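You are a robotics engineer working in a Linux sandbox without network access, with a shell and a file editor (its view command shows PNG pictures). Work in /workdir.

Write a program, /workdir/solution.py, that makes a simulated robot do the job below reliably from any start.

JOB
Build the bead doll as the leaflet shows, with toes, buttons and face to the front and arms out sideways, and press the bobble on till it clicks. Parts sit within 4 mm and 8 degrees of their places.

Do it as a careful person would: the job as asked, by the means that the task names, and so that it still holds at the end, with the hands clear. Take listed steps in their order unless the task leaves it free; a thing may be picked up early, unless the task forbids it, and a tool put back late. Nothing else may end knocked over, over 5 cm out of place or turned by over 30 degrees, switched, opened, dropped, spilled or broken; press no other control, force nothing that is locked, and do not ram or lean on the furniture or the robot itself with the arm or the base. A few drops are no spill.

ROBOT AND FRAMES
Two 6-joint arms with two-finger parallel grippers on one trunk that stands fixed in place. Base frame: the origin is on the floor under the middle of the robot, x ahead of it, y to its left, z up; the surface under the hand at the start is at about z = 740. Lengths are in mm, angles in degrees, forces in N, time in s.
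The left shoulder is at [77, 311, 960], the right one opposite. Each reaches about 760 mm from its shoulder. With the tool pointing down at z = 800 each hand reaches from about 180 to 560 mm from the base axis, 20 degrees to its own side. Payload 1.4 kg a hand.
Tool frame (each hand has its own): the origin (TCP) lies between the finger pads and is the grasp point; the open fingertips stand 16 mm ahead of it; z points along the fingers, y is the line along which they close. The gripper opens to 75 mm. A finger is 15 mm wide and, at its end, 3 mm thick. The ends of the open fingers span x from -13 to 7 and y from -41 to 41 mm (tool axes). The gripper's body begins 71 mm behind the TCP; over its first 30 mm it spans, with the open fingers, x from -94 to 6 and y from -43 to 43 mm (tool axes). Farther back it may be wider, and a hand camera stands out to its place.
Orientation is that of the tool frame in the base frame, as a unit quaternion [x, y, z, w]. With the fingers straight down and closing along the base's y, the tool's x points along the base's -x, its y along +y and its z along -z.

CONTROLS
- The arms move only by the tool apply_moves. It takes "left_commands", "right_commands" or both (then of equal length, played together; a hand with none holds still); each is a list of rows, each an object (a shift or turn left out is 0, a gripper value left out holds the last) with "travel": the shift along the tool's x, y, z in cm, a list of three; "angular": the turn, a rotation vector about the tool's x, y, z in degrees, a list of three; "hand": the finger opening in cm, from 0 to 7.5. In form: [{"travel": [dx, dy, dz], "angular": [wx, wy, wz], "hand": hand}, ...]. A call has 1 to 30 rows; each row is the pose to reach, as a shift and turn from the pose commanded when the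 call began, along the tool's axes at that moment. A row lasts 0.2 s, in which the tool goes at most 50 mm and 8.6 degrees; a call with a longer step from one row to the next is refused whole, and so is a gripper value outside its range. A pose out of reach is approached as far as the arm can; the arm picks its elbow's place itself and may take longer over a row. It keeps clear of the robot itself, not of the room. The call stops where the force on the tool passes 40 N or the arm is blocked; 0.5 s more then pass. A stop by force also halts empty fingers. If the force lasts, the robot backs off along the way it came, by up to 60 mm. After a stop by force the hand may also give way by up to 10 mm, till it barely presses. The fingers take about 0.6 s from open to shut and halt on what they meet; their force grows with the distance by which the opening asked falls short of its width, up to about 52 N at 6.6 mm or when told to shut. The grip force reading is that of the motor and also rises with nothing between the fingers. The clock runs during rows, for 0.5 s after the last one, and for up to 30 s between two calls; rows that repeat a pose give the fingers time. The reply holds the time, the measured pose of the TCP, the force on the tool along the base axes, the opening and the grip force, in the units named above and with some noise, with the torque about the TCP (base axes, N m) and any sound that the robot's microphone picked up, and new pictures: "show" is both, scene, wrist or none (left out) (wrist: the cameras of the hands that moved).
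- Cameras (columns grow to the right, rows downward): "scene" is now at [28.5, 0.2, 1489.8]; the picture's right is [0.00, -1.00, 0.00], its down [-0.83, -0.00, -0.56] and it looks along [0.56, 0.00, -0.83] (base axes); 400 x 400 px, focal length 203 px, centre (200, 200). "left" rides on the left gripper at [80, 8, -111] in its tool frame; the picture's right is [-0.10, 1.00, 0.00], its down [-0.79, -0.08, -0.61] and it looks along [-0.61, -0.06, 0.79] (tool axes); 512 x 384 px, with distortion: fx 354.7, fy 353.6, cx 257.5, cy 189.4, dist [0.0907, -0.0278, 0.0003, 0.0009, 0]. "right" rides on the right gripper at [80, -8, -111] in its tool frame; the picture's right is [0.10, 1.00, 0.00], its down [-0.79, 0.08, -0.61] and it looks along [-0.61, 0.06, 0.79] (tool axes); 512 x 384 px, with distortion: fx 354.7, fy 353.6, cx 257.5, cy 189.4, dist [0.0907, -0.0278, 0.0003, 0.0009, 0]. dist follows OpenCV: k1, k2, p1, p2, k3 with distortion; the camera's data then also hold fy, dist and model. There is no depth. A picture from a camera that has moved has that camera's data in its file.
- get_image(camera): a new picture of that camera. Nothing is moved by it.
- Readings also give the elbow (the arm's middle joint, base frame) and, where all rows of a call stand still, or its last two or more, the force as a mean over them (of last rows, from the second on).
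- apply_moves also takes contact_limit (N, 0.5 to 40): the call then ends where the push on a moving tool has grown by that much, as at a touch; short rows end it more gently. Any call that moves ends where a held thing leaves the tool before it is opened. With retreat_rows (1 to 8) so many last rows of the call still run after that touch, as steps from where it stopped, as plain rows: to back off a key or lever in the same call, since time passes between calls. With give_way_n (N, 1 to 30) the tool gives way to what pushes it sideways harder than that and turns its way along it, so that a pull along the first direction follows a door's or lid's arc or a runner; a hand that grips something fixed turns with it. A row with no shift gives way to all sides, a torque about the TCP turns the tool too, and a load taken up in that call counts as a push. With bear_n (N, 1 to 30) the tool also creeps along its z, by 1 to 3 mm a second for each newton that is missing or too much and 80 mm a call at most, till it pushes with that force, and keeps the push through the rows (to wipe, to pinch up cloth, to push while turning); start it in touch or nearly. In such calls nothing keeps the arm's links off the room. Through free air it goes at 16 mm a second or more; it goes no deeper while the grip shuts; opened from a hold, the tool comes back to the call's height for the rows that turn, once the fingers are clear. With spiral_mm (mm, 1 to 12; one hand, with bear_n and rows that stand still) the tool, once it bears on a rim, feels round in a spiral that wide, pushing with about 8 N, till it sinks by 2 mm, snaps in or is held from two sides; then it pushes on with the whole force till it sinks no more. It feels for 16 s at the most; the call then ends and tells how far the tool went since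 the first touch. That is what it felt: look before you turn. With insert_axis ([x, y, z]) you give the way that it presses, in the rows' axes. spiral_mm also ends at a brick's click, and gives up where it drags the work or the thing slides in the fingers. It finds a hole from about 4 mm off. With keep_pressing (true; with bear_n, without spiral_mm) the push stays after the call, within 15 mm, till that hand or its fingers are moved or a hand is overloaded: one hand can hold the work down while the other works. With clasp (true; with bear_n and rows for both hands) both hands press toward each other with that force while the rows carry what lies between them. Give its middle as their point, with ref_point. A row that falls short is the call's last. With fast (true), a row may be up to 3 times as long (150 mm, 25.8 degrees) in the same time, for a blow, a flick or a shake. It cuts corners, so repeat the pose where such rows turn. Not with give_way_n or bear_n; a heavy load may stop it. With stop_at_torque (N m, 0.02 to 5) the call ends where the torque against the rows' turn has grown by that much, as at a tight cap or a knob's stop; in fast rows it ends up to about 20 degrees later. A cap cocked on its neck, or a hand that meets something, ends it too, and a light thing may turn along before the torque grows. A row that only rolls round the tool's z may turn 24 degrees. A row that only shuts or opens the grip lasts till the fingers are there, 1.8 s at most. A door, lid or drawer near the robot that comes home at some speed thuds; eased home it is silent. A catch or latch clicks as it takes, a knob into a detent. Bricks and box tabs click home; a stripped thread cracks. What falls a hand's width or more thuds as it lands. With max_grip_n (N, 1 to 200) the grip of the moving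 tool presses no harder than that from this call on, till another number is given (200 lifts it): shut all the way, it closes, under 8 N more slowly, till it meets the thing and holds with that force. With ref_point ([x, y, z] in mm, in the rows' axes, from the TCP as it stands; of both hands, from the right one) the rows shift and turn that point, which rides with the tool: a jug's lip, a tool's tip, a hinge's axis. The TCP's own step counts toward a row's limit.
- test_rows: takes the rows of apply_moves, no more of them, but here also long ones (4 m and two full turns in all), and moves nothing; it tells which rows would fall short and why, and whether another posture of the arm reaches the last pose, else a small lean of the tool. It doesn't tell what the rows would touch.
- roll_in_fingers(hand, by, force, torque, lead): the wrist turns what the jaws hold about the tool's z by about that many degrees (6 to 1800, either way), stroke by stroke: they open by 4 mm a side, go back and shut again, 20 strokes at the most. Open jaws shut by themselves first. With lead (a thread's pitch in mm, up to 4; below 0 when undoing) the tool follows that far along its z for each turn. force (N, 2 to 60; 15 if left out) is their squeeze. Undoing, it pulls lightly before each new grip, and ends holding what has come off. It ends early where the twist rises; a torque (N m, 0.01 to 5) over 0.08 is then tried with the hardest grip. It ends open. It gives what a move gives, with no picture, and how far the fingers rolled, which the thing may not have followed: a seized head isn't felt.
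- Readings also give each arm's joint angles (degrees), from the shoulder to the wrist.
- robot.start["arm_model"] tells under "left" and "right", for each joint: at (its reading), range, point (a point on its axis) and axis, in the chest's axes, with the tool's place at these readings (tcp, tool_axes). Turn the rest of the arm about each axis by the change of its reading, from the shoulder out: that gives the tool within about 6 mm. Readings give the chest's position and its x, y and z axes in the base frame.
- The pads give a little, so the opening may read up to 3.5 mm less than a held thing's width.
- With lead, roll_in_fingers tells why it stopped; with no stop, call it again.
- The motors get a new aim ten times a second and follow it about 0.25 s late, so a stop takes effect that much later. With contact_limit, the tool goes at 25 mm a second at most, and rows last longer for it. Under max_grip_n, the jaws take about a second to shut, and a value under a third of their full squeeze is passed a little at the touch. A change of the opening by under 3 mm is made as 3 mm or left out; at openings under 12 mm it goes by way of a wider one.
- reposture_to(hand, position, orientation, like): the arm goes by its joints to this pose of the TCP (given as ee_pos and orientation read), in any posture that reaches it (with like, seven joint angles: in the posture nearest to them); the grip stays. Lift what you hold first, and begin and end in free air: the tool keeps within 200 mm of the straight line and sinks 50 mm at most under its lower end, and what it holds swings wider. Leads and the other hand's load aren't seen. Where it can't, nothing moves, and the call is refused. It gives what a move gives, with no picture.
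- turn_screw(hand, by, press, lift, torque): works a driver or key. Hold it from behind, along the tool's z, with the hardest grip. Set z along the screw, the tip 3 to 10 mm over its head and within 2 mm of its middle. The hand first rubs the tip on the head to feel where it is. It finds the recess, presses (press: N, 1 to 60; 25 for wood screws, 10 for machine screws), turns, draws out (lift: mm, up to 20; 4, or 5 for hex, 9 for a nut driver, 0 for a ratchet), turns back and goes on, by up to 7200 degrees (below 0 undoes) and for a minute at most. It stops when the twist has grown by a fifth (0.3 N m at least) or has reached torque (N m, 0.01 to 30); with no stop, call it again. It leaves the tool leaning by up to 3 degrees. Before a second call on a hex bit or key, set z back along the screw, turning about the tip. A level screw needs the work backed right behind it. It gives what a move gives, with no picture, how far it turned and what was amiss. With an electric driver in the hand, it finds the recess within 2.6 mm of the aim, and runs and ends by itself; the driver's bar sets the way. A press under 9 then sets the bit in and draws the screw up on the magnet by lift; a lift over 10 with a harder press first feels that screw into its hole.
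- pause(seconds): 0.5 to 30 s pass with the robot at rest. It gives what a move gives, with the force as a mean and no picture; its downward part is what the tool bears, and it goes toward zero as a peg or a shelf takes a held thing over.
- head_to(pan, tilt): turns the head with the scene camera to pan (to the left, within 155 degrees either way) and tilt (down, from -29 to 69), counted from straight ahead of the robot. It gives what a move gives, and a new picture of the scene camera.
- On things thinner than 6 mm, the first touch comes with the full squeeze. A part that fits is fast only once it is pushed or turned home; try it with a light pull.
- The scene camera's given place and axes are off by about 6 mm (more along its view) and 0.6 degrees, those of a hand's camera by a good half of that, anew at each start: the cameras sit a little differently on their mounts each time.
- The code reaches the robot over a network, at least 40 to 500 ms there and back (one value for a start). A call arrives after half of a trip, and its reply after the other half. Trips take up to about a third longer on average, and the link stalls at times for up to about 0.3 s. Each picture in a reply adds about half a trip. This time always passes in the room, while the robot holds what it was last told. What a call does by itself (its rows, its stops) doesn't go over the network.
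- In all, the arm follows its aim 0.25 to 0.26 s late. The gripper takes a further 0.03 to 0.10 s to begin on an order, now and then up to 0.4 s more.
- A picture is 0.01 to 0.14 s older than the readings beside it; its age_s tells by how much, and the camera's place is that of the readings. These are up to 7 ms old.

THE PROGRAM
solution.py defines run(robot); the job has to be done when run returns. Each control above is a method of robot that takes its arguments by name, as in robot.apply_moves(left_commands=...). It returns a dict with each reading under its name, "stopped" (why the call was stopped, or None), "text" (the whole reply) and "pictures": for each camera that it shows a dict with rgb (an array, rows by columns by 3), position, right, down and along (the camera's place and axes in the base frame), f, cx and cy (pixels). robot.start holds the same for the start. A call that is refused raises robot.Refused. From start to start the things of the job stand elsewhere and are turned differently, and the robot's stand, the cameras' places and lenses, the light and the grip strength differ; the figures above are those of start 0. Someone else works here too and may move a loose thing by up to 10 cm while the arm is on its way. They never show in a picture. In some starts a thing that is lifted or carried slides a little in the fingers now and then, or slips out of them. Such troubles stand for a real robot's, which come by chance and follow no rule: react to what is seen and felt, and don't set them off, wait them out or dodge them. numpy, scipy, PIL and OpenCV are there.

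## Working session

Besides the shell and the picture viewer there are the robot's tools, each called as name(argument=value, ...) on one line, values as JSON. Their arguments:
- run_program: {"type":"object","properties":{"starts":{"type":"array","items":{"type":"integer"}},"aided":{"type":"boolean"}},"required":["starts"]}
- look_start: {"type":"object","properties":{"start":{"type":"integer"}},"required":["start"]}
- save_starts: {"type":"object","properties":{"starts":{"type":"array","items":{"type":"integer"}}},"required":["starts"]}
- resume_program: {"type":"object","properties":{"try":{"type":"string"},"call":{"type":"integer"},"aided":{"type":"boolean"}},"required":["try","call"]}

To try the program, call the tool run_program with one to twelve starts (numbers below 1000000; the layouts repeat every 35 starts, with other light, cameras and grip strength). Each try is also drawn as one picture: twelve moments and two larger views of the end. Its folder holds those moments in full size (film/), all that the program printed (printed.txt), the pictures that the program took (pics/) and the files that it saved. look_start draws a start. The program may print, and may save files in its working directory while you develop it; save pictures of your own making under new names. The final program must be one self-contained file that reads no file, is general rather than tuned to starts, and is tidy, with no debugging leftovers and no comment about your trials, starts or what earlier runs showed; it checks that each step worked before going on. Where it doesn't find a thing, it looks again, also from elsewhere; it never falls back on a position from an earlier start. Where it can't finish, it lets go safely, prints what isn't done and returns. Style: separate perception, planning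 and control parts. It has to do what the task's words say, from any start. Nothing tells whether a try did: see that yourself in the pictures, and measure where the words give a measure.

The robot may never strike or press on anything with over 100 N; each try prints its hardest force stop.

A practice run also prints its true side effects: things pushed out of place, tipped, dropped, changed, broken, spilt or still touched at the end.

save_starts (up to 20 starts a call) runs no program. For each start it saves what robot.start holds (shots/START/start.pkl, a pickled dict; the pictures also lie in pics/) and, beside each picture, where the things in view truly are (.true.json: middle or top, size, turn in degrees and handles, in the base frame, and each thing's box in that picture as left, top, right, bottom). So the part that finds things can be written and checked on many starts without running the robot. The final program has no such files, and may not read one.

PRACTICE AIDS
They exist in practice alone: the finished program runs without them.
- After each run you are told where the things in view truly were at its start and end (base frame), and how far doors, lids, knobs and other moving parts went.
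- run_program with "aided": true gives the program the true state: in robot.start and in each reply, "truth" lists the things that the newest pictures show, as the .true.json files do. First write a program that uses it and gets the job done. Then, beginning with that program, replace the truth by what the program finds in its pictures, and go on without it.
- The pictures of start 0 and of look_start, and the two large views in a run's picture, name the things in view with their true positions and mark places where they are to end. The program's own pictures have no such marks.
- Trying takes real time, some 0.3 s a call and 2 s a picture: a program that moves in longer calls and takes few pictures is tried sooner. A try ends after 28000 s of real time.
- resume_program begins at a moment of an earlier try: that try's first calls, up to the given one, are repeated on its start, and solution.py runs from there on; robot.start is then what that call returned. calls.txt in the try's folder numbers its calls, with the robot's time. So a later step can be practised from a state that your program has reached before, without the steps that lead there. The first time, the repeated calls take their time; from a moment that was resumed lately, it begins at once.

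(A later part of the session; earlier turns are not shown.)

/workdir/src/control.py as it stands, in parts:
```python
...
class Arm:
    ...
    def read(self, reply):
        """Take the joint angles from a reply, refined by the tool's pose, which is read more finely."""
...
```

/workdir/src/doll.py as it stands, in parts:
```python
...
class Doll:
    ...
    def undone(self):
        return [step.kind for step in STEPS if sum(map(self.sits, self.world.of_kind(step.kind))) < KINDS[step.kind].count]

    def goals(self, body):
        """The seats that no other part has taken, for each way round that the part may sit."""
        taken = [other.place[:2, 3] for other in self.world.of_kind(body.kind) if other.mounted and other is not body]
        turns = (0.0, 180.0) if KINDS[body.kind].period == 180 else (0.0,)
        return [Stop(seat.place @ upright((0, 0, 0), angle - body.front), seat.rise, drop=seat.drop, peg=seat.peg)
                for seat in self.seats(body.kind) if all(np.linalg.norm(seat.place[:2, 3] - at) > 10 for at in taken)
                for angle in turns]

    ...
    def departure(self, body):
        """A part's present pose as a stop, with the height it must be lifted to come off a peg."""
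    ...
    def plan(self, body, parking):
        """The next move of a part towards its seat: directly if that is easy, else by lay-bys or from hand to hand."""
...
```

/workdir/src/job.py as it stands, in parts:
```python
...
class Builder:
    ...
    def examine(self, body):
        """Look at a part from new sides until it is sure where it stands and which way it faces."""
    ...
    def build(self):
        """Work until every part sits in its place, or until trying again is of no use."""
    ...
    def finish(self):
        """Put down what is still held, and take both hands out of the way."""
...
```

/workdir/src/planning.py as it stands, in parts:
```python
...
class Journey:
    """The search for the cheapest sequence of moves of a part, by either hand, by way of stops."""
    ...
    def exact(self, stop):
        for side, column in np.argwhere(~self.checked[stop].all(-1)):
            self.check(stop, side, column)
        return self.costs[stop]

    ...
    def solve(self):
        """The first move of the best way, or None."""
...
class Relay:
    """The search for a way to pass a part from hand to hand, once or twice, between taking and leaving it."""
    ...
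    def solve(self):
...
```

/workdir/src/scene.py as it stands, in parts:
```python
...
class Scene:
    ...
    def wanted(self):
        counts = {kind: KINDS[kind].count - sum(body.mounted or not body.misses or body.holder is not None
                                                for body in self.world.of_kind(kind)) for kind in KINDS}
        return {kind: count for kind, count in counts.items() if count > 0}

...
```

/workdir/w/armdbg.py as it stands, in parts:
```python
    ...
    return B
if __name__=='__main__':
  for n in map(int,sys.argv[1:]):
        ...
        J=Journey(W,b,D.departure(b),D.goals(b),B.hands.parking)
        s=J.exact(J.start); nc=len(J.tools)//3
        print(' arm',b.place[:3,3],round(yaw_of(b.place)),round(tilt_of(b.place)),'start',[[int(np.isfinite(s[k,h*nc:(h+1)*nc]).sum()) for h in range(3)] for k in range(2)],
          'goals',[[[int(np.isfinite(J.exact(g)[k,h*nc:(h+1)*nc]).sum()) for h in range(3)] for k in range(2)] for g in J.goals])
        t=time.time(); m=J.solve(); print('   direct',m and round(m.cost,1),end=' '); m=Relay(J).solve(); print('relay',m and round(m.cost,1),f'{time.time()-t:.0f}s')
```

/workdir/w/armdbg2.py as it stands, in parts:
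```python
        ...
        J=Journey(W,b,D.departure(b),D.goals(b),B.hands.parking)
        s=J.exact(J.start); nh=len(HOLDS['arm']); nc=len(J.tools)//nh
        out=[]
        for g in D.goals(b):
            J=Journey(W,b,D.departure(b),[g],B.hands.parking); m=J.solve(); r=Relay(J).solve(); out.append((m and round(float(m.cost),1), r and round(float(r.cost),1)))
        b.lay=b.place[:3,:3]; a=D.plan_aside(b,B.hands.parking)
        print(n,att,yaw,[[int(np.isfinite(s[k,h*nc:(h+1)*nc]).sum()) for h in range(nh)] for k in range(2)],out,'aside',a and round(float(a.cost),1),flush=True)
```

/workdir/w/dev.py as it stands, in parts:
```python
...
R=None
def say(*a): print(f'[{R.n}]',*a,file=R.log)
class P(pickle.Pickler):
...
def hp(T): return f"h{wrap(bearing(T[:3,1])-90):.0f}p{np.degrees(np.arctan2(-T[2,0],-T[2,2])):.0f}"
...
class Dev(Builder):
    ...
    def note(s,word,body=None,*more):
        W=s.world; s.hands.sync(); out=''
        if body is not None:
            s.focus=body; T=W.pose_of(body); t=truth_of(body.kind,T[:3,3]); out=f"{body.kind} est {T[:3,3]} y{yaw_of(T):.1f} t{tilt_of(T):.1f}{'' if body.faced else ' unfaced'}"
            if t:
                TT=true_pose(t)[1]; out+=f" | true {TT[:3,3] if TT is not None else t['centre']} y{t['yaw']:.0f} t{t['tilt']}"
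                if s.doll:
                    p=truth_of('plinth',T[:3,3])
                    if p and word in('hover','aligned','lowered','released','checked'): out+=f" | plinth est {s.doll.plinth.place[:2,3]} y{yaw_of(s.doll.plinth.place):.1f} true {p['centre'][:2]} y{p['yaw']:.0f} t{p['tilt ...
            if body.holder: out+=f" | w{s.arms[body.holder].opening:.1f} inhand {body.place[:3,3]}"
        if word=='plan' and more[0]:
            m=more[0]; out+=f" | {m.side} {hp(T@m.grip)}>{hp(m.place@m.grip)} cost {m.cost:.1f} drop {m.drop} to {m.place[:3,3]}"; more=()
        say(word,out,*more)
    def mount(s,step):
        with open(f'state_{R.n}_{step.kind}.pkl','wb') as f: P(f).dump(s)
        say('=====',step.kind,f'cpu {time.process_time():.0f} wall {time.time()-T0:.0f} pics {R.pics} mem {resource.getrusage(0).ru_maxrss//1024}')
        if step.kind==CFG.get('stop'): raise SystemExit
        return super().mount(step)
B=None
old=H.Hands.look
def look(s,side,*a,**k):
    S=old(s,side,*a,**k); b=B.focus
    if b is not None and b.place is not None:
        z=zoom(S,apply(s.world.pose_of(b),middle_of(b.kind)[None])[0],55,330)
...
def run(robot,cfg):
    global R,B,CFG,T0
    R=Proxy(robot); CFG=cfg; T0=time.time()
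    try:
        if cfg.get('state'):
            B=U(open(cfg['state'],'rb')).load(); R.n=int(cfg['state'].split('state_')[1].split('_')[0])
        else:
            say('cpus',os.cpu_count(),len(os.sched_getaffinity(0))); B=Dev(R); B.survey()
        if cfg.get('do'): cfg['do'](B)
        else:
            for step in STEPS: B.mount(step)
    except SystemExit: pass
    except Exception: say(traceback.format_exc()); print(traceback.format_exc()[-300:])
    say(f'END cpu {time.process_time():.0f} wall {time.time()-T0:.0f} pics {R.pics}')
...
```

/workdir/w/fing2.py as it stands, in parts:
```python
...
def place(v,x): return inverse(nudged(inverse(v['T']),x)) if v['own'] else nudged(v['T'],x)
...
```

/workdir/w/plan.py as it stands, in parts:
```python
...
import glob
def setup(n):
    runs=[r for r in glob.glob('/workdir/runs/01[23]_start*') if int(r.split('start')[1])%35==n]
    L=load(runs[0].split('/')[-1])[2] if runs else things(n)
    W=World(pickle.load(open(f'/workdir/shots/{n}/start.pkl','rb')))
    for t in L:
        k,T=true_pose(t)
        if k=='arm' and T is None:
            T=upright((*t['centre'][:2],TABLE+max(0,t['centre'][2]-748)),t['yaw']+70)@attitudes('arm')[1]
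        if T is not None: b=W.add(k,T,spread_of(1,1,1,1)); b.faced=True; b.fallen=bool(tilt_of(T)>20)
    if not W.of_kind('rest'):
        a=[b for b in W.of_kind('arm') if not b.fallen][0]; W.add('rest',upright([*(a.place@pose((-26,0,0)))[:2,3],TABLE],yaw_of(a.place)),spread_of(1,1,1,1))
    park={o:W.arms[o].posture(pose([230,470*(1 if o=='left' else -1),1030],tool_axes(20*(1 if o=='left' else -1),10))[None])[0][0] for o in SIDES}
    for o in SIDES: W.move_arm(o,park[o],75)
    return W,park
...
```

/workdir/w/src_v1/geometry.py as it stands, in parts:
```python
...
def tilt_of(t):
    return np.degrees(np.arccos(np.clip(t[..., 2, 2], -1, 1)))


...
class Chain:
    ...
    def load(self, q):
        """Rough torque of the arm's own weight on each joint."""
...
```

```bash
cd /workdir; ls runs; cat w/vis.py | head -50
```

```text
002_start1
004_start0
005_start33
006_start0
007_start0
008_start33
008_start6
009_start0
009_start2
010_start0
010_start2
011_start0
012_start1
012_start2
012_start33
012_start9
013_start42
013_start46
013_start49
013_start53
013_start55
013_start58
013_start61
013_start66
014_start2
015_start2
016_start2
017_start2
018_start2
019_start10
019_start12
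019_start2
020_start2
021_start2
022_start2
023_start10
024_start23
import numpy as np, cv2
from scipy.spatial import ConvexHull
from scipy.spatial.transform import Rotation as Rot
def rv(v): return cv2.Rodrigues(np.radians(np.asarray(v,float)))[0]
# colour: log(r/g), log(b/g), log(brightness) relative to the table top, and their spreads
PAINT={'red':(0.97,0.22,-0.7,0.25,0.15,0.6),'auburn':(0.62,-0.26,-0.8,0.17,0.2,0.6),'walnut':(0.15,0.05,-1.05,0.14,0.15,0.4),
'white':(-0.14,0.26,0.1,0.07,0.09,0.5),'pink':(0.31,0.43,-0.05,0.1,0.1,0.45),'purple':(0.19,0.85,-0.55,0.15,0.2,0.55),
'skin':(0.09,0.05,-0.1,0.07,0.09,0.45),'green':(-0.5,-0.22,-0.75,0.22,0.18,0.5),'teal':(-1.1,0.35,-0.65,0.45,0.12,0.5),
'yellow':(0.1,-0.9,-0.35,0.1,0.35,0.5),'beech':(0.03,-0.08,-0.25,0.08,0.13,0.45),'black':(-0.1,0.25,-1.4,0.18,0.2,0.5),
'hole':(0.2,0.1,-1.6,0.9,0.9,0.7),'rose':(0.4,0.28,-0.2,0.15,0.12,0.5)}
NAMES=list(PAINT); PT=np.array([PAINT[k] for k in NAMES],np.float32)
def lathe(profile,at=(0,0,0),n=32,arc=None):
    a=np.linspace(0,2*np.pi,n,endpoint=False) if arc is None else np.radians(np.linspace(*arc,n))
    return np.concatenate([np.c_[r*np.cos(a),r*np.sin(a),np.full(n,z)] for r,z in profile])+at
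def ball(r,at,lo=-0.99,hi=0.99,n=24,m=11):
    t=np.linspace(np.arcsin(lo),np.arcsin(hi),m)
    return lathe(zip(np.cos(t),np.sin(t)),n=n)*r+at
def dot(r,at): return ball(r,at,n=10,m=5)
def box(lo,hi): return np.array([[x,y,z] for x in (lo[0],hi[0]) for y in (lo[1],hi[1]) for z in (lo[2],hi[2])],float)
def peg(r,z0,z1,x,tl=4.,tr=1.): return lathe([(r,z0),(r,z1-tl),(tr,z1)],(x,0,0),16)
def hole(r,z): return lathe([(r,z-0.5),(r,z+0.1)],n=16)
def limb(a,b,r): return np.r_[ball(r,a,n=12,m=7),ball(r,b,n=12,m=7)]
def polar(r,a,z): return (r*np.sin(np.radians(a)),-r*np.cos(np.radians(a)),z)
PAR={
'plinth':dict(r0=55,z0=9.5,r1=50.5,z1=17,r2=49,z2=18,px=13,pr=3,pz=85,tl=4,tr=1.2),
'shoe':dict(r=11,z0=13,r1=9.5,h=15,tx=9.5,ty=13,tz=7,tc=-17,tzc=7,hr=4,dy=-16,dz=13.3,dr=2.7),
'stocking':dict(r=9,r2=9.3,h=36,c=1,s0=3.5,sp=8,sw=4,hr=4),
'skirt':dict(r0=29,z0=6,r1=20.5,h=45,r2=19,h2=46,b0=3,b1=7,pr=3,top=175,fz=25,fr=25,fd=4.5,fp=2.2),
'flounce':dict(r0=26,z0=7,r1=20,z1=11,r2=8,h=15,hr=4),
'sash':dict(r=15,z0=7.5,r1=13.5,h=9,hr=4),
'bodice':dict(r0=13,r1=15.5,z1=14,r2=16,z2=31,r3=12,h=36,bx=31.5,by=4.5,b0=15,b1=20,px=27.5,pr=2.7,pz=36,u0=9,up=8.5,ur=2,uy=15,hr=4),
'arm':dict(r=10,lo=-0.85,hi=0.85,x0=10.5,z0=-4,x1=16.5,z1=-15,x2=21,z2=-38,lr=4.5,hx=21.5,hz=-40,hs=5.5,hr=4),
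'ruff':dict(r0=19.5,r=21,z0=4,r1=19.5,h=8,hr=4),
'head':dict(r=19,zc=16.5,h=33,ea=19,ez=17,er=18.7,ka=31,kz=11,kr=18.3,mz=9,mr=17.2,hr=4),
'wig':dict(r0=23.5,z0=16,r1=19.5,z1=27,r2=11.5,h=34,rb=23.5,a=25,lx=21,ly=-10,lz=9,lr=3.3,lh=9,hr=4),
'hat':dict(r0=28,z0=2,z1=4,rc=16,zc=13.5,r2=13,h=16,rb=16.4,b0=3.5,b1=8,hr=4),
'bobble':dict(r=10.3,zc=8),
'rest':dict(x=65,y=25,h=8,px=25,pr=4.5,pz=50),
}
def build(k,P=None):
    class p: pass
    for a,b in (P or PAR[k]).items(): setattr(p,a,b)
    if k=='plinth': return [('walnut',lathe([(p.r0,0),(p.r0,p.z0)],n=48)),('walnut',lathe([(p.r1,p.z0),(p.r1,p.z1),(p.r2,p.z2)],n=48))]+[('beech',peg(p.pr,p.z2,p.pz,s*p.px,p.tl,p.tr)) for s in (-1,1)]
    if k=='shoe': return [('red',lathe([(p.r,0),(p.r,p.z0),(p.r1,p.h)])),('red',ball((p.tx,p.ty,p.tz),(0,p.tc,p.tzc))),('hole',hole(p.hr,p.h)),('yellow',dot((p.dr,p.dr,1.5),(0,p.dy,p.dz)))]
    if k=='stocking': return [('white',lathe([(p.r,0),(p.r,p.h-p.c),(p.r-p.c,p.h)],n=24)),('hole',hole(p.hr,p.h))]+[('black',lathe([(p.r2,p.s0+i*p.sp),(p.r2,p.s0+i*p.sp+p.sw)],n=24)) for i in range(4)]
    if k=='skirt': return [('teal',lathe([(p.r0,0),(p.r0,p.z0),(p.r1,p.h),(p.r2,p.h2)])),('beech',peg(p.pr,p.h2,p.top,0)),('white',lathe([(p.r0+.3,p.b0),(p.r0+.3,p.b1)]))]+[('white',dot((p.fp,1.2,p.fp),(p.fd*np.sin(a),-p.fr+0.22*p.fd*np.cos(a),p.fz+p.fd*np.cos(a)))) for a in np.arange(6)*np.pi/3+np.pi/6]
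    if k=='flounce': return [('pink',lathe([(p.r0,0),(p.r0,p.z0),(p.r1,p.z1),(p.r2,p.h)])),('hole',hole(p.hr,p.h))]
    if k=='sash': return [('yellow',lathe([(p.r,0),(p.r,p.z0),(p.r1,p.h)])),('hole',hole(p.hr,p.h))]
    if k=='bodice': return [('purple',lathe([(p.r0,0),(p.r1,p.z1),(p.r2,p.z2),(p.r3,p.h)])),('purple',box((-p.bx,-p.by,p.b0),(p.bx,p.by,p.b1))),('hole',hole(p.hr,p.h))]+[('beech',peg(p.pr,p.b1,p.pz,s*p.px,3)) for s in (-1,1)]+[('white',dot(p.ur,(0,-p.uy+(1 if i==0 else 0),p.u0+i*p.up))) for i in range(3)]
    if k=='arm': return [('purple',ball(p.r,(0,0,0),p.lo,p.hi)),('skin',limb((p.x0,0,p.z0),(p.x1,0,p.z1),p.lr)),('skin',limb((p.x1,0,p.z1),(p.x2,0,p.z2),p.lr)),('skin',ball(p.hs,(p.hx,0,p.hz),n=16,m=7))]
```

```bash
cd /workdir; python - <<'E'
p='w/dev.py'; s=open(p).read()
a=s.index("        if word=='plan' and more[0]:"); b=s.index("B=None\nold=")
s=s[:a]+'''        if word=='plan' and more[0]:
            m=more[0]; g=m.grasp; out+=f" | {g.side} w{g.width} {hp(T@g.grip)}>{hp(m.place@g.grip)} cost {m.cost:.1f} drop {m.drop} to {m.place[:3,3]}"+(f" taker w{m.taker.width} {hp(m.place@m.taker.grip)}" if m.taker else ''); more=()
        if word=='next':
            if more[0]==s.last_kind and not (more[0]=='arm' and not any(b.holder for b in W.bodies)): return
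            if R.n!=s.saved_at:
                s.saved_at=R.n; s.last_kind=more[0]
                with open(f'state_{R.n}_{more[0]}.pkl','wb') as f: P(f).dump(s)
            say('=====',more[0],f'cpu {time.process_time():.0f} wall {time.time()-T0:.0f} pics {R.pics} mem {resource.getrusage(0).ru_maxrss//1024}')
            if more[0]==CFG.get('stop','never'): raise SystemExit
            return
        say(word,out,*more)
    last_kind=''; saved_at=-1
'''+s[b:]
s=s.replace('''            for step in STEPS: B.mount(step)
''','''            B.build(); B.finish(); say('UNDONE',B.doll.undone()); print('undone',B.doll.undone())
''')
open(p,'w').write(s)
E
cat > solution.py <<'E'
import sys; sys.path.insert(0,'/workdir/w'); import dev
def do(B):
    for b in B.world.bodies:
        if b.fallen:
            B.note('fallen',b); B.examine(b); B.note('examined',b)
    print([(b.kind,b.place[:3,3].round().tolist()) for b in B.world.bodies if b.fallen],B.scene.wanted())
    B.note('next',None,'shoe')
def run(robot): dev.run(robot, dict(do=do))
E
cat w/lg.sh w/zs.py
```

```text
#!/bin/bash
# usage: lg.sh run pattern
grep -v ' look \|^ ' /workdir/runs/$1/log.txt | grep -E "${2:-.}" | sed 's/ | w[0-9][^|]*//; s/ | plinth[^|]*//; s/  */ /g; s/\[ /[/g; s/\. / /g; s/\.\]/]/g; s/ ]/]/g' | cut -c1-${3:-170}
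import sys,glob,cv2,numpy as np
run,a,b=sys.argv[1],int(sys.argv[2]),int(sys.argv[3]); n=int(sys.argv[4]) if len(sys.argv)>4 else 4
ims=[cv2.imread(f) for f in sorted(glob.glob(f'/workdir/runs/{run}/z/*.png')) if a<=int(f[-8:-4])<=b]
while len(ims)%n: ims.append(ims[0]*0)
cv2.imwrite('/workdir/w/a.png',np.vstack([np.hstack(ims[i:i+n]) for i in range(0,len(ims),n)]))
```

run_program(starts=[1,7,9,20,31,33], aided=true)

```text
start 1: the program ran to its end; ended at 65 s after 34 calls; force stops 0; side effects: none; picture: runs/025_start1/film.png
truly, at the start (base frame, mm): doll plinth middle [504.0, 31.0, 783.0], turned -101.0 degrees; doll shoe middle [313.0, -101.0, 747.0], turned -42.0 degrees; striped doll stocking middle [269.0, -127.0, 758.0], turned -121.0 degrees; doll shoe middle [376.0, -37.0, 747.0], turned -99.0 degrees; striped doll stocking middle [411.0, 95.0, 758.0], turned -59.0 degrees; doll skirt middle [570.0, 158.0, 827.0], turned 20.0 degrees; doll flounce middle [549.0, -112.0, 747.0], turned -99.0 degrees; doll sash middle [360.0, 63.0, 744.0], turned -166.0 degrees; doll bodice middle [400.0, -208.0, 758.0], turned -180.0 degrees; doll arm middle [554.0, -109.0, 762.0], turned -32.0 degrees; doll arm middle [653.0, 1.0, 780.0], turned 92.0 degrees; doll ruff middle [355.0, 148.0, 744.0], turned 58.0 degrees; doll head middle [422.0, 192.0, 756.0], turned -77.0 degrees; doll wig middle [456.0, 347.0, 757.0], turned 15.0 degrees; doll hat middle [425.0, -115.0, 748.0], turned 45.0 degrees; hat bobble middle [356.0, -125.0, 749.0], turned 129.0 degrees
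truly, at the end (base frame, mm): doll plinth middle [504.0, 31.0, 783.0], turned -101.0 degrees; doll shoe middle [313.0, -101.0, 747.0], turned -42.0 degrees; striped doll stocking middle [269.0, -127.0, 758.0], turned -121.0 degrees; doll shoe middle [376.0, -37.0, 747.0], turned -99.0 degrees; striped doll stocking middle [411.0, 95.0, 758.0], turned -59.0 degrees; doll skirt middle [570.0, 158.0, 827.0], turned 20.0 degrees; doll flounce middle [549.0, -112.0, 747.0], turned -99.0 degrees; doll sash middle [360.0, 63.0, 744.0], turned -166.0 degrees; doll bodice middle [400.0, -208.0, 758.0], turned -180.0 degrees; doll arm middle [554.0, -109.0, 762.0], turned -32.0 degrees; doll ruff middle [355.0, 148.0, 744.0], turned 58.0 degrees; doll head middle [422.0, 192.0, 756.0], turned -77.0 degrees; doll wig middle [456.0, 347.0, 757.0], turned 15.0 degrees; doll hat middle [425.0, -115.0, 748.0], turned 45.0 degrees
[('arm', [535.0, -119.0, 764.0])] {}

start 7: the program ran to its end; ended at 65 s after 34 calls; force stops 0; side effects: none; picture: runs/025_start7/film.png
truly, at the start (base frame, mm): doll plinth middle [463.0, 126.0, 783.0], turned -54.0 degrees; doll shoe middle [307.0, -22.0, 747.0], turned 64.0 degrees; striped doll stocking middle [353.0, -112.0, 758.0], turned -52.0 degrees; doll shoe middle [398.0, -56.0, 747.0], turned 49.0 degrees; striped doll stocking middle [349.0, 263.0, 758.0], turned -64.0 degrees; doll skirt middle [454.0, 255.0, 827.0], turned -13.0 degrees; doll flounce middle [510.0, -26.0, 747.0], turned -48.0 degrees; doll sash middle [332.0, 135.0, 744.0], turned -102.0 degrees; doll bodice middle [426.0, 12.0, 758.0], turned 5.0 degrees; doll arm middle [501.0, -11.0, 753.0], turned -67.0 degrees; doll arm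 middle [559.0, 219.0, 780.0], turned 119.0 degrees; doll ruff middle [193.0, 178.0, 744.0], turned -71.0 degrees; doll head middle [425.0, 344.0, 756.0], turned -68.0 degrees; doll wig middle [334.0, 67.0, 757.0], turned -15.0 degrees; doll hat middle [613.0, 19.0, 748.0], turned -26.0 degrees; hat bobble middle [501.0, -114.0, 749.0], turned 97.0 degrees
truly, at the end (base frame, mm): doll plinth middle [463.0, 126.0, 783.0], turned -54.0 degrees; striped doll stocking middle [349.0, 263.0, 758.0], turned -64.0 degrees; doll skirt middle [454.0, 255.0, 827.0], turned -13.0 degrees; doll flounce middle [510.0, -26.0, 747.0], turned -48.0 degrees; doll sash middle [332.0, 135.0, 744.0], turned -102.0 degrees; doll bodice middle [426.0, 12.0, 758.0], turned 5.0 degrees; doll arm middle [559.0, 219.0, 780.0], turned 119.0 degrees; doll ruff middle [193.0, 178.0, 744.0], turned -71.0 degrees; doll head middle [425.0, 344.0, 756.0], turned -68.0 degrees; doll wig middle [334.0, 67.0, 757.0], turned -15.0 degrees; doll hat middle [613.0, 19.0, 748.0], turned -26.0 degrees; pink kit box right lid wing middle [240.0, 493.0, 741.0], turned to 0.0 degrees (shut 90.0, open 0.0); pink kit box right back ear middle [173.0, 567.0, 741.0], turned to 0.0 degrees (shut 90.0, open 0.0); pink kit box lid middle [311.0, 548.0, 741.0], turned to 0.0 degrees (shut 90.0, open 0.0); pink kit box lid flap middle [364.0, 475.0, 741.0], turned to 0.0 degrees (shut 90.0, open 0.0); pink kit box back wall middle [255.0, 625.0, 741.0], turned to -0.0 degrees (shut 90.0, open 0.0)
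truly, parts that move: pink kit box right lid wing turns from 90 (shut) to 0 (open) degrees: 0 at the start, 0 to 0 on the way, 0 at the end; pink kit box lid turns from 90 (shut) to 0 (open) degrees: 0 at the start, 0 to 0 on the way, 0 at the end; pink kit box right back ear turns from 90 (shut) to 0 (open) degrees: 0 at the start, 0 to 0 on the way, 0 at the end; pink kit box lid flap turns from 90 (shut) to 0 (open) degrees: 0 at the start, 0 to 0 on the way, 0 at the end; pink kit box back wall turns from 90 (shut) to 0 (open) degrees: -0 at the start, -0 to -0 on the way, -0 at the end
[('arm', [491.0, -7.0, 749.0])] {}

start 9: the program ran to its end; ended at 61 s after 34 calls; force stops 0; side effects: none; picture: runs/025_start9/film.png
truly, at the start (base frame, mm): doll plinth middle [463.0, 26.0, 783.0], turned -56.0 degrees; doll shoe middle [236.0, 71.0, 747.0], turned 13.0 degrees; striped doll stocking middle [585.0, -117.0, 758.0], turned -108.0 degrees; doll shoe middle [323.0, 46.0, 747.0], turned 66.0 degrees; striped doll stocking middle [264.0, -59.0, 758.0], turned 140.0 degrees; doll skirt middle [445.0, 157.0, 827.0], turned -78.0 degrees; doll flounce middle [510.0, -119.0, 747.0], turned -75.0 degrees; doll sash middle [495.0, 269.0, 744.0], turned -89.0 degrees; doll bodice middle [405.0, -206.0, 758.0], turned 106.0 degrees; doll arm middle [561.0, -50.0, 748.0], turned -106.0 degrees; doll arm middle [563.0, 114.0, 780.0], turned 125.0 degrees; doll ruff middle [324.0, 174.0, 744.0], turned -156.0 degrees; doll head middle [337.0, -76.0, 756.0], turned 73.0 degrees; doll wig middle [392.0, 261.0, 757.0], turned -69.0 degrees; doll hat middle [444.0, -296.0, 748.0], turned 45.0 degrees; hat bobble middle [514.0, -234.0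, 749.0], turned 120.0 degrees
truly, at the end (base frame, mm): doll plinth middle [463.0, 26.0, 783.0], turned -56.0 degrees; doll shoe middle [236.0, 71.0, 747.0], turned 13.0 degrees; doll shoe middle [323.0, 46.0, 747.0], turned 66.0 degrees; doll skirt middle [445.0, 157.0, 827.0], turned -78.0 degrees; doll flounce middle [510.0, -119.0, 747.0], turned -75.0 degrees; doll sash middle [495.0, 269.0, 744.0], turned -89.0 degrees; doll bodice middle [405.0, -206.0, 758.0], turned 106.0 degrees; doll ruff middle [324.0, 174.0, 744.0], turned -156.0 degrees; doll head middle [337.0, -76.0, 756.0], turned 73.0 degrees; doll wig middle [392.0, 261.0, 757.0], turned -69.0 degrees; doll hat middle [444.0, -296.0, 748.0], turned 45.0 degrees; hat bobble middle [514.0, -234.0, 749.0], turned 120.0 degrees; pink kit box back wall middle [255.0, 525.0, 741.0], turned to -0.0 degrees (shut 90.0, open 0.0); pink kit box right lid wing middle [240.0, 393.0, 741.0], turned to 0.0 degrees (shut 90.0, open 0.0); pink kit box lid middle [311.0, 448.0, 741.0], turned to 0.0 degrees (shut 90.0, open 0.0); pink kit box middle [196.0, 606.0, 741.0], turned -144.0 degrees
truly, parts that move: pink kit box lid flap turns from 90 (shut) to 0 (open) degrees: 0 at the start, 0 to 0 on the way, 0 at the end; pink kit box back wall turns from 90 (shut) to 0 (open) degrees: -0 at the start, -0 to -0 on the way, -0 at the end; pink kit box right lid wing turns from 90 (shut) to 0 (open) degrees: 0 at the start, 0 to 0 on the way, 0 at the end; pink kit box lid turns from 90 (shut) to 0 (open) degrees: 0 at the start, 0 to 0 on the way, 0 at the end; pink kit box right back ear turns from 90 (shut) to 0 (open) degrees: 0 at the start, 0 to 0 on the way, 0 at the end
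[('arm', [558.0, -52.0, 749.0])] {}

start 20: the program ran to its end; ended at 61 s after 34 calls; force stops 0; side effects: none; picture: runs/025_start20/film.png
truly, at the start (base frame, mm): doll plinth middle [458.0, 32.0, 783.0], turned -68.0 degrees; doll shoe middle [344.0, 86.0, 747.0], turned -60.0 degrees; striped doll stocking middle [335.0, -9.0, 758.0], turned 97.0 degrees; doll shoe middle [400.0, -219.0, 747.0], turned -107.0 degrees; striped doll stocking middle [337.0, 290.0, 758.0], turned 163.0 degrees; doll skirt middle [446.0, 163.0, 827.0], turned -52.0 degrees; doll flounce middle [379.0, -148.0, 747.0], turned 49.0 degrees; doll sash middle [228.0, 103.0, 744.0], turned 15.0 degrees; doll bodice middle [516.0, -108.0, 758.0], turned -79.0 degrees; doll arm middle [590.0, 5.0, 748.0], turned 72.0 degrees; doll arm middle [559.0, 173.0, 780.0], turned 115.0 degrees; doll ruff middle [319.0, 209.0, 744.0], turned -37.0 degrees; doll head middle [242.0, 179.0, 756.0], turned 166.0 degrees; doll wig middle [404.0, 330.0, 757.0], turned -118.0 degrees; doll hat middle [595.0, -76.0, 748.0], turned -52.0 degrees; hat bobble middle [539.0, -178.0, 749.0], turned -73.0 degrees
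truly, at the end (base frame, mm): doll plinth middle [458.0, 32.0, 783.0], turned -68.0 degrees; doll shoe middle [344.0, 86.0, 747.0], turned -60.0 degrees; doll shoe middle [400.0, -219.0, 747.0], turned -107.0 degrees; striped doll stocking middle [337.0, 290.0, 758.0], turned 163.0 degrees; doll skirt middle [446.0, 163.0, 827.0], turned -52.0 degrees; doll flounce middle [379.0, -148.0, 747.0], turned 49.0 degrees; doll sash middle [228.0, 103.0, 744.0], turned 15.0 degrees; doll bodice middle [516.0, -108.0, 758.0], turned -79.0 degrees; doll arm middle [559.0, 173.0, 780.0], turned 115.0 degrees; doll ruff middle [319.0, 209.0, 744.0], turned -37.0 degrees; doll head middle [242.0, 179.0, 756.0], turned 166.0 degrees; doll wig middle [404.0, 330.0, 757.0], turned -118.0 degrees; doll hat middle [595.0, -76.0, 748.0], turned -52.0 degrees; hat bobble middle [539.0, -178.0, 749.0], turned -73.0 degrees; pink kit box right lid wing middle [239.0, 443.0, 741.0], turned to 0.0 degrees (shut 90.0, open 0.0); pink kit box right back ear middle [173.0, 517.0, 741.0], turned to 0.0 degrees (shut 90.0, open 0.0)
truly, parts that move: pink kit box right lid wing turns from 90 (shut) to 0 (open) degrees: 0 at the start, 0 to 0 on the way, 0 at the end; pink kit box right back ear turns from 90 (shut) to 0 (open) degrees: 0 at the start, 0 to 0 on the way, 0 at the end
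[('arm', [600.0, -3.0, 750.0])] {}

start 31: the program ran to its end; ended at 61 s after 34 calls; force stops 0; side effects: none; picture: runs/025_start31/film.png
truly, at the start (base frame, mm): doll plinth middle [459.0, 75.0, 783.0], turned -55.0 degrees; doll shoe middle [395.0, 340.0, 747.0], turned 83.0 degrees; striped doll stocking middle [249.0, 39.0, 758.0], turned -31.0 degrees; doll shoe middle [432.0, -76.0, 747.0], turned -49.0 degrees; striped doll stocking middle [268.0, -32.0, 758.0], turned -105.0 degrees; doll skirt middle [272.0, 132.0, 827.0], turned -157.0 degrees; doll flounce middle [567.0, 9.0, 747.0], turned -54.0 degrees; doll sash middle [253.0, 224.0, 744.0], turned 142.0 degrees; doll bodice middle [380.0, -182.0, 758.0], turned -177.0 degrees; doll arm middle [570.0, -22.0, 748.0], turned -51.0 degrees; doll arm middle [471.0, 210.0, 780.0], turned 146.0 degrees; doll ruff middle [335.0, 336.0, 744.0], turned -174.0 degrees; doll head middle [327.0, -6.0, 756.0], turned -53.0 degrees; doll wig middle [320.0, 245.0, 757.0], turned 171.0 degrees; doll hat middle [577.0, -92.0, 748.0], turned -159.0 degrees; hat bobble middle [468.0, -134.0, 749.0], turned 150.0 degrees
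truly, at the end (base frame, mm): doll plinth middle [459.0, 75.0, 783.0], turned -55.0 degrees; doll shoe middle [395.0, 340.0, 747.0], turned 83.0 degrees; striped doll stocking middle [249.0, 39.0, 758.0], turned -31.0 degrees; doll skirt middle [272.0, 132.0, 827.0], turned -157.0 degrees; doll flounce middle [567.0, 9.0, 747.0], turned -54.0 degrees; doll sash middle [253.0, 224.0, 744.0], turned 142.0 degrees; doll bodice middle [380.0, -182.0, 758.0], turned -177.0 degrees; doll arm middle [471.0, 210.0, 780.0], turned 146.0 degrees; doll ruff middle [335.0, 336.0, 744.0], turned -174.0 degrees; doll head middle [327.0, -6.0, 756.0], turned -53.0 degrees; doll wig middle [320.0, 245.0, 757.0], turned 171.0 degrees; doll hat middle [577.0, -92.0, 748.0], turned -159.0 degrees; pink kit box right lid wing middle [239.0, 443.0, 741.0], turned to 0.0 degrees (shut 90.0, open 0.0); pink kit box right back ear middle [173.0, 517.0, 741.0], turned to 0.0 degrees (shut 90.0, open 0.0); pink kit box lid middle [310.0, 498.0, 741.0], turned to 0.0 degrees (shut 90.0, open 0.0); pink kit box back wall middle [254.0, 575.0, 741.0], turned to -0.0 degrees (shut 90.0, open 0.0)
truly, parts that move: pink kit box right lid wing turns from 90 (shut) to 0 (open) degrees: 0 at the start, 0 to 0 on the way, 0 at the end; pink kit box lid flap turns from 90 (shut) to 0 (open) degrees: 0 at the start, 0 to 0 on the way, 0 at the end; pink kit box lid turns from 90 (shut) to 0 (open) degrees: 0 at the start, 0 to 0 on the way, 0 at the end; pink kit box right back ear turns from 90 (shut) to 0 (open) degrees: 0 at the start, 0 to 0 on the way, 0 at the end; pink kit box back wall turns from 90 (shut) to 0 (open) degrees: -0 at the start, -0 to -0 on the way, -0 at the end
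[('arm', [554.0, -24.0, 750.0])] {}

start 33: the program ran to its end; ended at 63 s after 34 calls; force stops 0; side effects: none; picture: runs/025_start33/film.png
truly, at the start (base frame, mm): doll plinth middle [363.0, 176.0, 783.0], turned -54.0 degrees; doll shoe middle [294.0, -82.0, 747.0], turned 9.0 degrees; doll shoe middle [205.0, 66.0, 747.0], turned 43.0 degrees; doll skirt middle [176.0, 360.0, 827.0], turned 2.0 degrees; doll flounce middle [467.0, 109.0, 747.0], turned -54.0 degrees; doll bodice middle [419.0, 21.0, 758.0], turned -141.0 degrees; doll arm middle [470.0, 118.0, 762.0], turned -6.0 degrees; doll arm middle [451.0, 292.0, 780.0], turned 111.0 degrees; doll ruff middle [198.0, 190.0, 744.0], turned -99.0 degrees; doll head middle [338.0, 28.0, 756.0], turned 56.0 degrees; doll wig middle [314.0, 336.0, 757.0], turned -92.0 degrees; doll hat middle [552.0, 83.0, 748.0], turned -55.0 degrees; hat bobble middle [278.0, 3.0, 749.0], turned 136.0 degrees; arm rest middle [463.0, 260.0, 773.0], turned -69.0 degrees; bead doll leaflet middle [629.0, 369.0, 873.0], turned -54.0 degrees; pink kit box lid flap middle [264.0, 525.0, 741.0], turned to 0.0 degrees (shut 90.0, open 0.0)
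truly, at the end (base frame, mm): doll plinth middle [363.0, 176.0, 783.0], turned -54.0 degrees; doll shoe middle [294.0, -82.0, 747.0], turned 9.0 degrees; striped doll stocking middle [258.0, 201.0, 758.0], turned 140.0 degrees; doll shoe middle [205.0, 66.0, 747.0], turned 43.0 degrees; doll skirt middle [176.0, 360.0, 827.0], turned 2.0 degrees; doll flounce middle [467.0, 109.0, 747.0], turned -54.0 degrees; doll sash middle [282.0, 441.0, 744.0], turned -102.0 degrees; doll bodice middle [419.0, 21.0, 758.0], turned -141.0 degrees; doll arm middle [451.0, 292.0, 780.0], turned 111.0 degrees; doll ruff middle [198.0, 190.0, 744.0], turned -99.0 degrees; doll head middle [338.0, 28.0, 756.0], turned 56.0 degrees; doll wig middle [314.0, 336.0, 757.0], turned -92.0 degrees; doll hat middle [552.0, 83.0, 748.0], turned -55.0 degrees; pink kit box lid flap middle [264.0, 525.0, 741.0], turned to 0.0 degrees (shut 90.0, open 0.0); pink kit box lid middle [211.0, 598.0, 741.0], turned to 0.0 degrees (shut 90.0, open 0.0); pink kit box left lid wing middle [285.0, 649.0, 741.0], turned to 0.0 degrees (shut 90.0, open 0.0)
truly, parts that move: pink kit box lid flap turns from 90 (shut) to 0 (open) degrees: 0 at the start, 0 to 0 on the way, 0 at the end; pink kit box right lid wing turns from 90 (shut) to 0 (open) degrees: 0 at the start, 0 to 0 on the way, 0 at the end; pink kit box lid turns from 90 (shut) to 0 (open) degrees: 0 at the start, 0 to 0 on the way, 0 at the end; pink kit box left lid wing turns from 90 (shut) to 0 (open) degrees: 0 at the start, 0 to 0 on the way, 0 at the end
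[('arm', [462.0, 105.0, 764.0])] {}
```

```bash
cd /workdir; python - <<'E'
p='w/plan.py'; s=open(p).read()
a=s.index("if __name__=='__main__':"); s=s[:a]
s=s.replace("def setup(n):\n","""def setup(n):
    for f in glob.glob(f'/workdir/runs/025_start{n}/state_*'):
        import dev; B=dev.U(open(f,'rb')).load(); W=B.world
        for b in W.bodies: b.faced=True; b.misses=0
        return W,B.hands.parking
""")
open(p,'w').write(s)
p='w/armdbg.py'; s=open(p).read()
s=s.replace("nc=len(J.tools)//3","nh=len(HOLDS['arm']); nc=len(J.tools)//nh").replace("range(3)","range(nh)")
s=s.replace("""round(tilt_of(b.place)),'start'""","""round(tilt_of(b.place)),b.place[2,:3],'start'""").replace("""],
          'goals',[[[int(np.isfinite(J.exact(g)[k,h*nc:(h+1)*nc]).sum()) for h in range(nh)] for k in range(2)] for g in J.goals])""","],end=' ')")
a=s.index("        t=time.time(); m=J.solve()")
s=s[:a]+'''        out=[]
        for g in D.goals(b):
            J=Journey(W,b,D.departure(b),[g],B.hands.parking); m=J.solve(); r=Relay(J).solve(); out.append((m and round(float(m.cost),1), r and round(float(r.cost),1)))
        print(out)
'''
open(p,'w').write(s)
E
export OMP_NUM_THREADS=1 OPENBLAS_NUM_THREADS=1; python w/armdbg.py 9 20 31 1 7 33; grep -h examined runs/025*/log.txt | cut -c1-150
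```

```text
layout 9 plinth [467.7  15.6] -52 rest [588.5  75.9] 124
 arm [573.9  98.3 791.6] 125 1 [-0. -0.  1.] start [[43, 0, 12, 14, 0], [1, 0, 0, 1, 0]] [(1.6, 9.3), (None, 15.8)]
 arm [557.6 -51.6 749.1] -128 95 [-0.3  0.9 -0.1] start [[0, 0, 0, 0, 0], [0, 3, 0, 0, 1]] [(None, None), (None, 13.4)]
layout 20 plinth [457.4  33.4] -72 rest [573.  144.2] 116
 arm [562.6 169.2 790.9] 116 1 [-0. -0.  1.] start [[48, 0, 16, 17, 0], [0, 0, 0, 0, 0]] [(1.8, 13.4), (None, None)]
 arm [599.7  -3.4 749.8] 43 98 [-0.4  0.9 -0.1] start [[0, 0, 0, 0, 0], [0, 0, 0, 0, 0]] [(None, None), (None, None)]
layout 31 plinth [456.9  74.9] -56 rest [497.  190.9] 145
 arm [475.7 205.4 791.7] 144 1 [-0.  0.  1.] start [[68, 0, 16, 18, 0], [0, 0, 0, 1, 0]] [(1.6, 9.7), (None, 9.5)]
 arm [554.1 -24.5 749.5] -59 93 [-0.1  1.  -0. ] start [[0, 0, 0, 0, 1], [0, 0, 6, 6, 10]] [(None, 15.5), (None, None)]
layout 1 plinth [498.8  28.3] -100 rest [647.7 -36.1] 91
 arm [647.4 -10.2 791.4] 91 1 [-0. -0.  1.] start [[5, 0, 3, 3, 0], [3, 0, 0, 0, 0]] [(3.2, 9.4), (None, 9.5)]
 arm [ 535.  -118.5  763.7] -45 88 [-0.2  1.   0. ] start [[0, 2, 0, 0, 0], [0, 4, 11, 15, 7]] [(7.6, 9.6), (None, 9.3)]
layout 7 plinth [466.3 127.5] -56 rest [579.3 191.8] 120
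 arm [491.3  -7.  749.1] -31 83 [0.7 0.7 0.1] start [[1, 0, 19, 19, 4], [1, 0, 24, 24, 3]] [(None, 15.1), (None, 14.6)]
 arm [566.9 215.3 791.3] 119 1 [-0. -0.  1.] start [[49, 0, 16, 17, 0], [0, 0, 0, 0, 0]] [(1.7, 13.3), (None, None)]
layout 33 plinth [363.7 173.9] -52 rest [464.1 258.4] 111
 arm [454.8 283.4 791.2] 110 1 [-0.  0.  1.] start [[95, 0, 11, 9, 0], [0, 0, 0, 0, 0]] [(1.8, 12.4), (2.4, 9.0)]
 arm [462. 105. 764.] -20 88 [-0.3  1.   0. ] start [[0, 4, 36, 41, 33], [0, 2, 7, 11, 6]] [(5.8, 9.6), (15.1, 16.0)]
[34] examined arm est [ 535.  -118.5  763.7] y-44.7 t88.5 | true [554.0, -109.0, 762.0] y-32 t90
[34] examined arm est [599.7  -3.4 749.8] y42.8 t97.9 | true [590.0, 5.0, 748.0] y72 t95
[34] examined arm est [554.1 -24.5 749.5] y-59.4 t92.7 | true [570.0, -22.0, 748.0] y-51 t95
[34] examined arm est [462. 105. 764.] y-19.6 t88.4 | true [454.  284.1 791.4] y111 t1
[34] examined arm est [491.3  -7.  749.1] y-30.6 t82.8 | true [501.0, -11.0, 753.0] y-67 t81
[34] examined arm est [557.6 -51.6 749.1] y-127.7 t95.1 | true [561.0, -50.0, 748.0] y-106 t95
```

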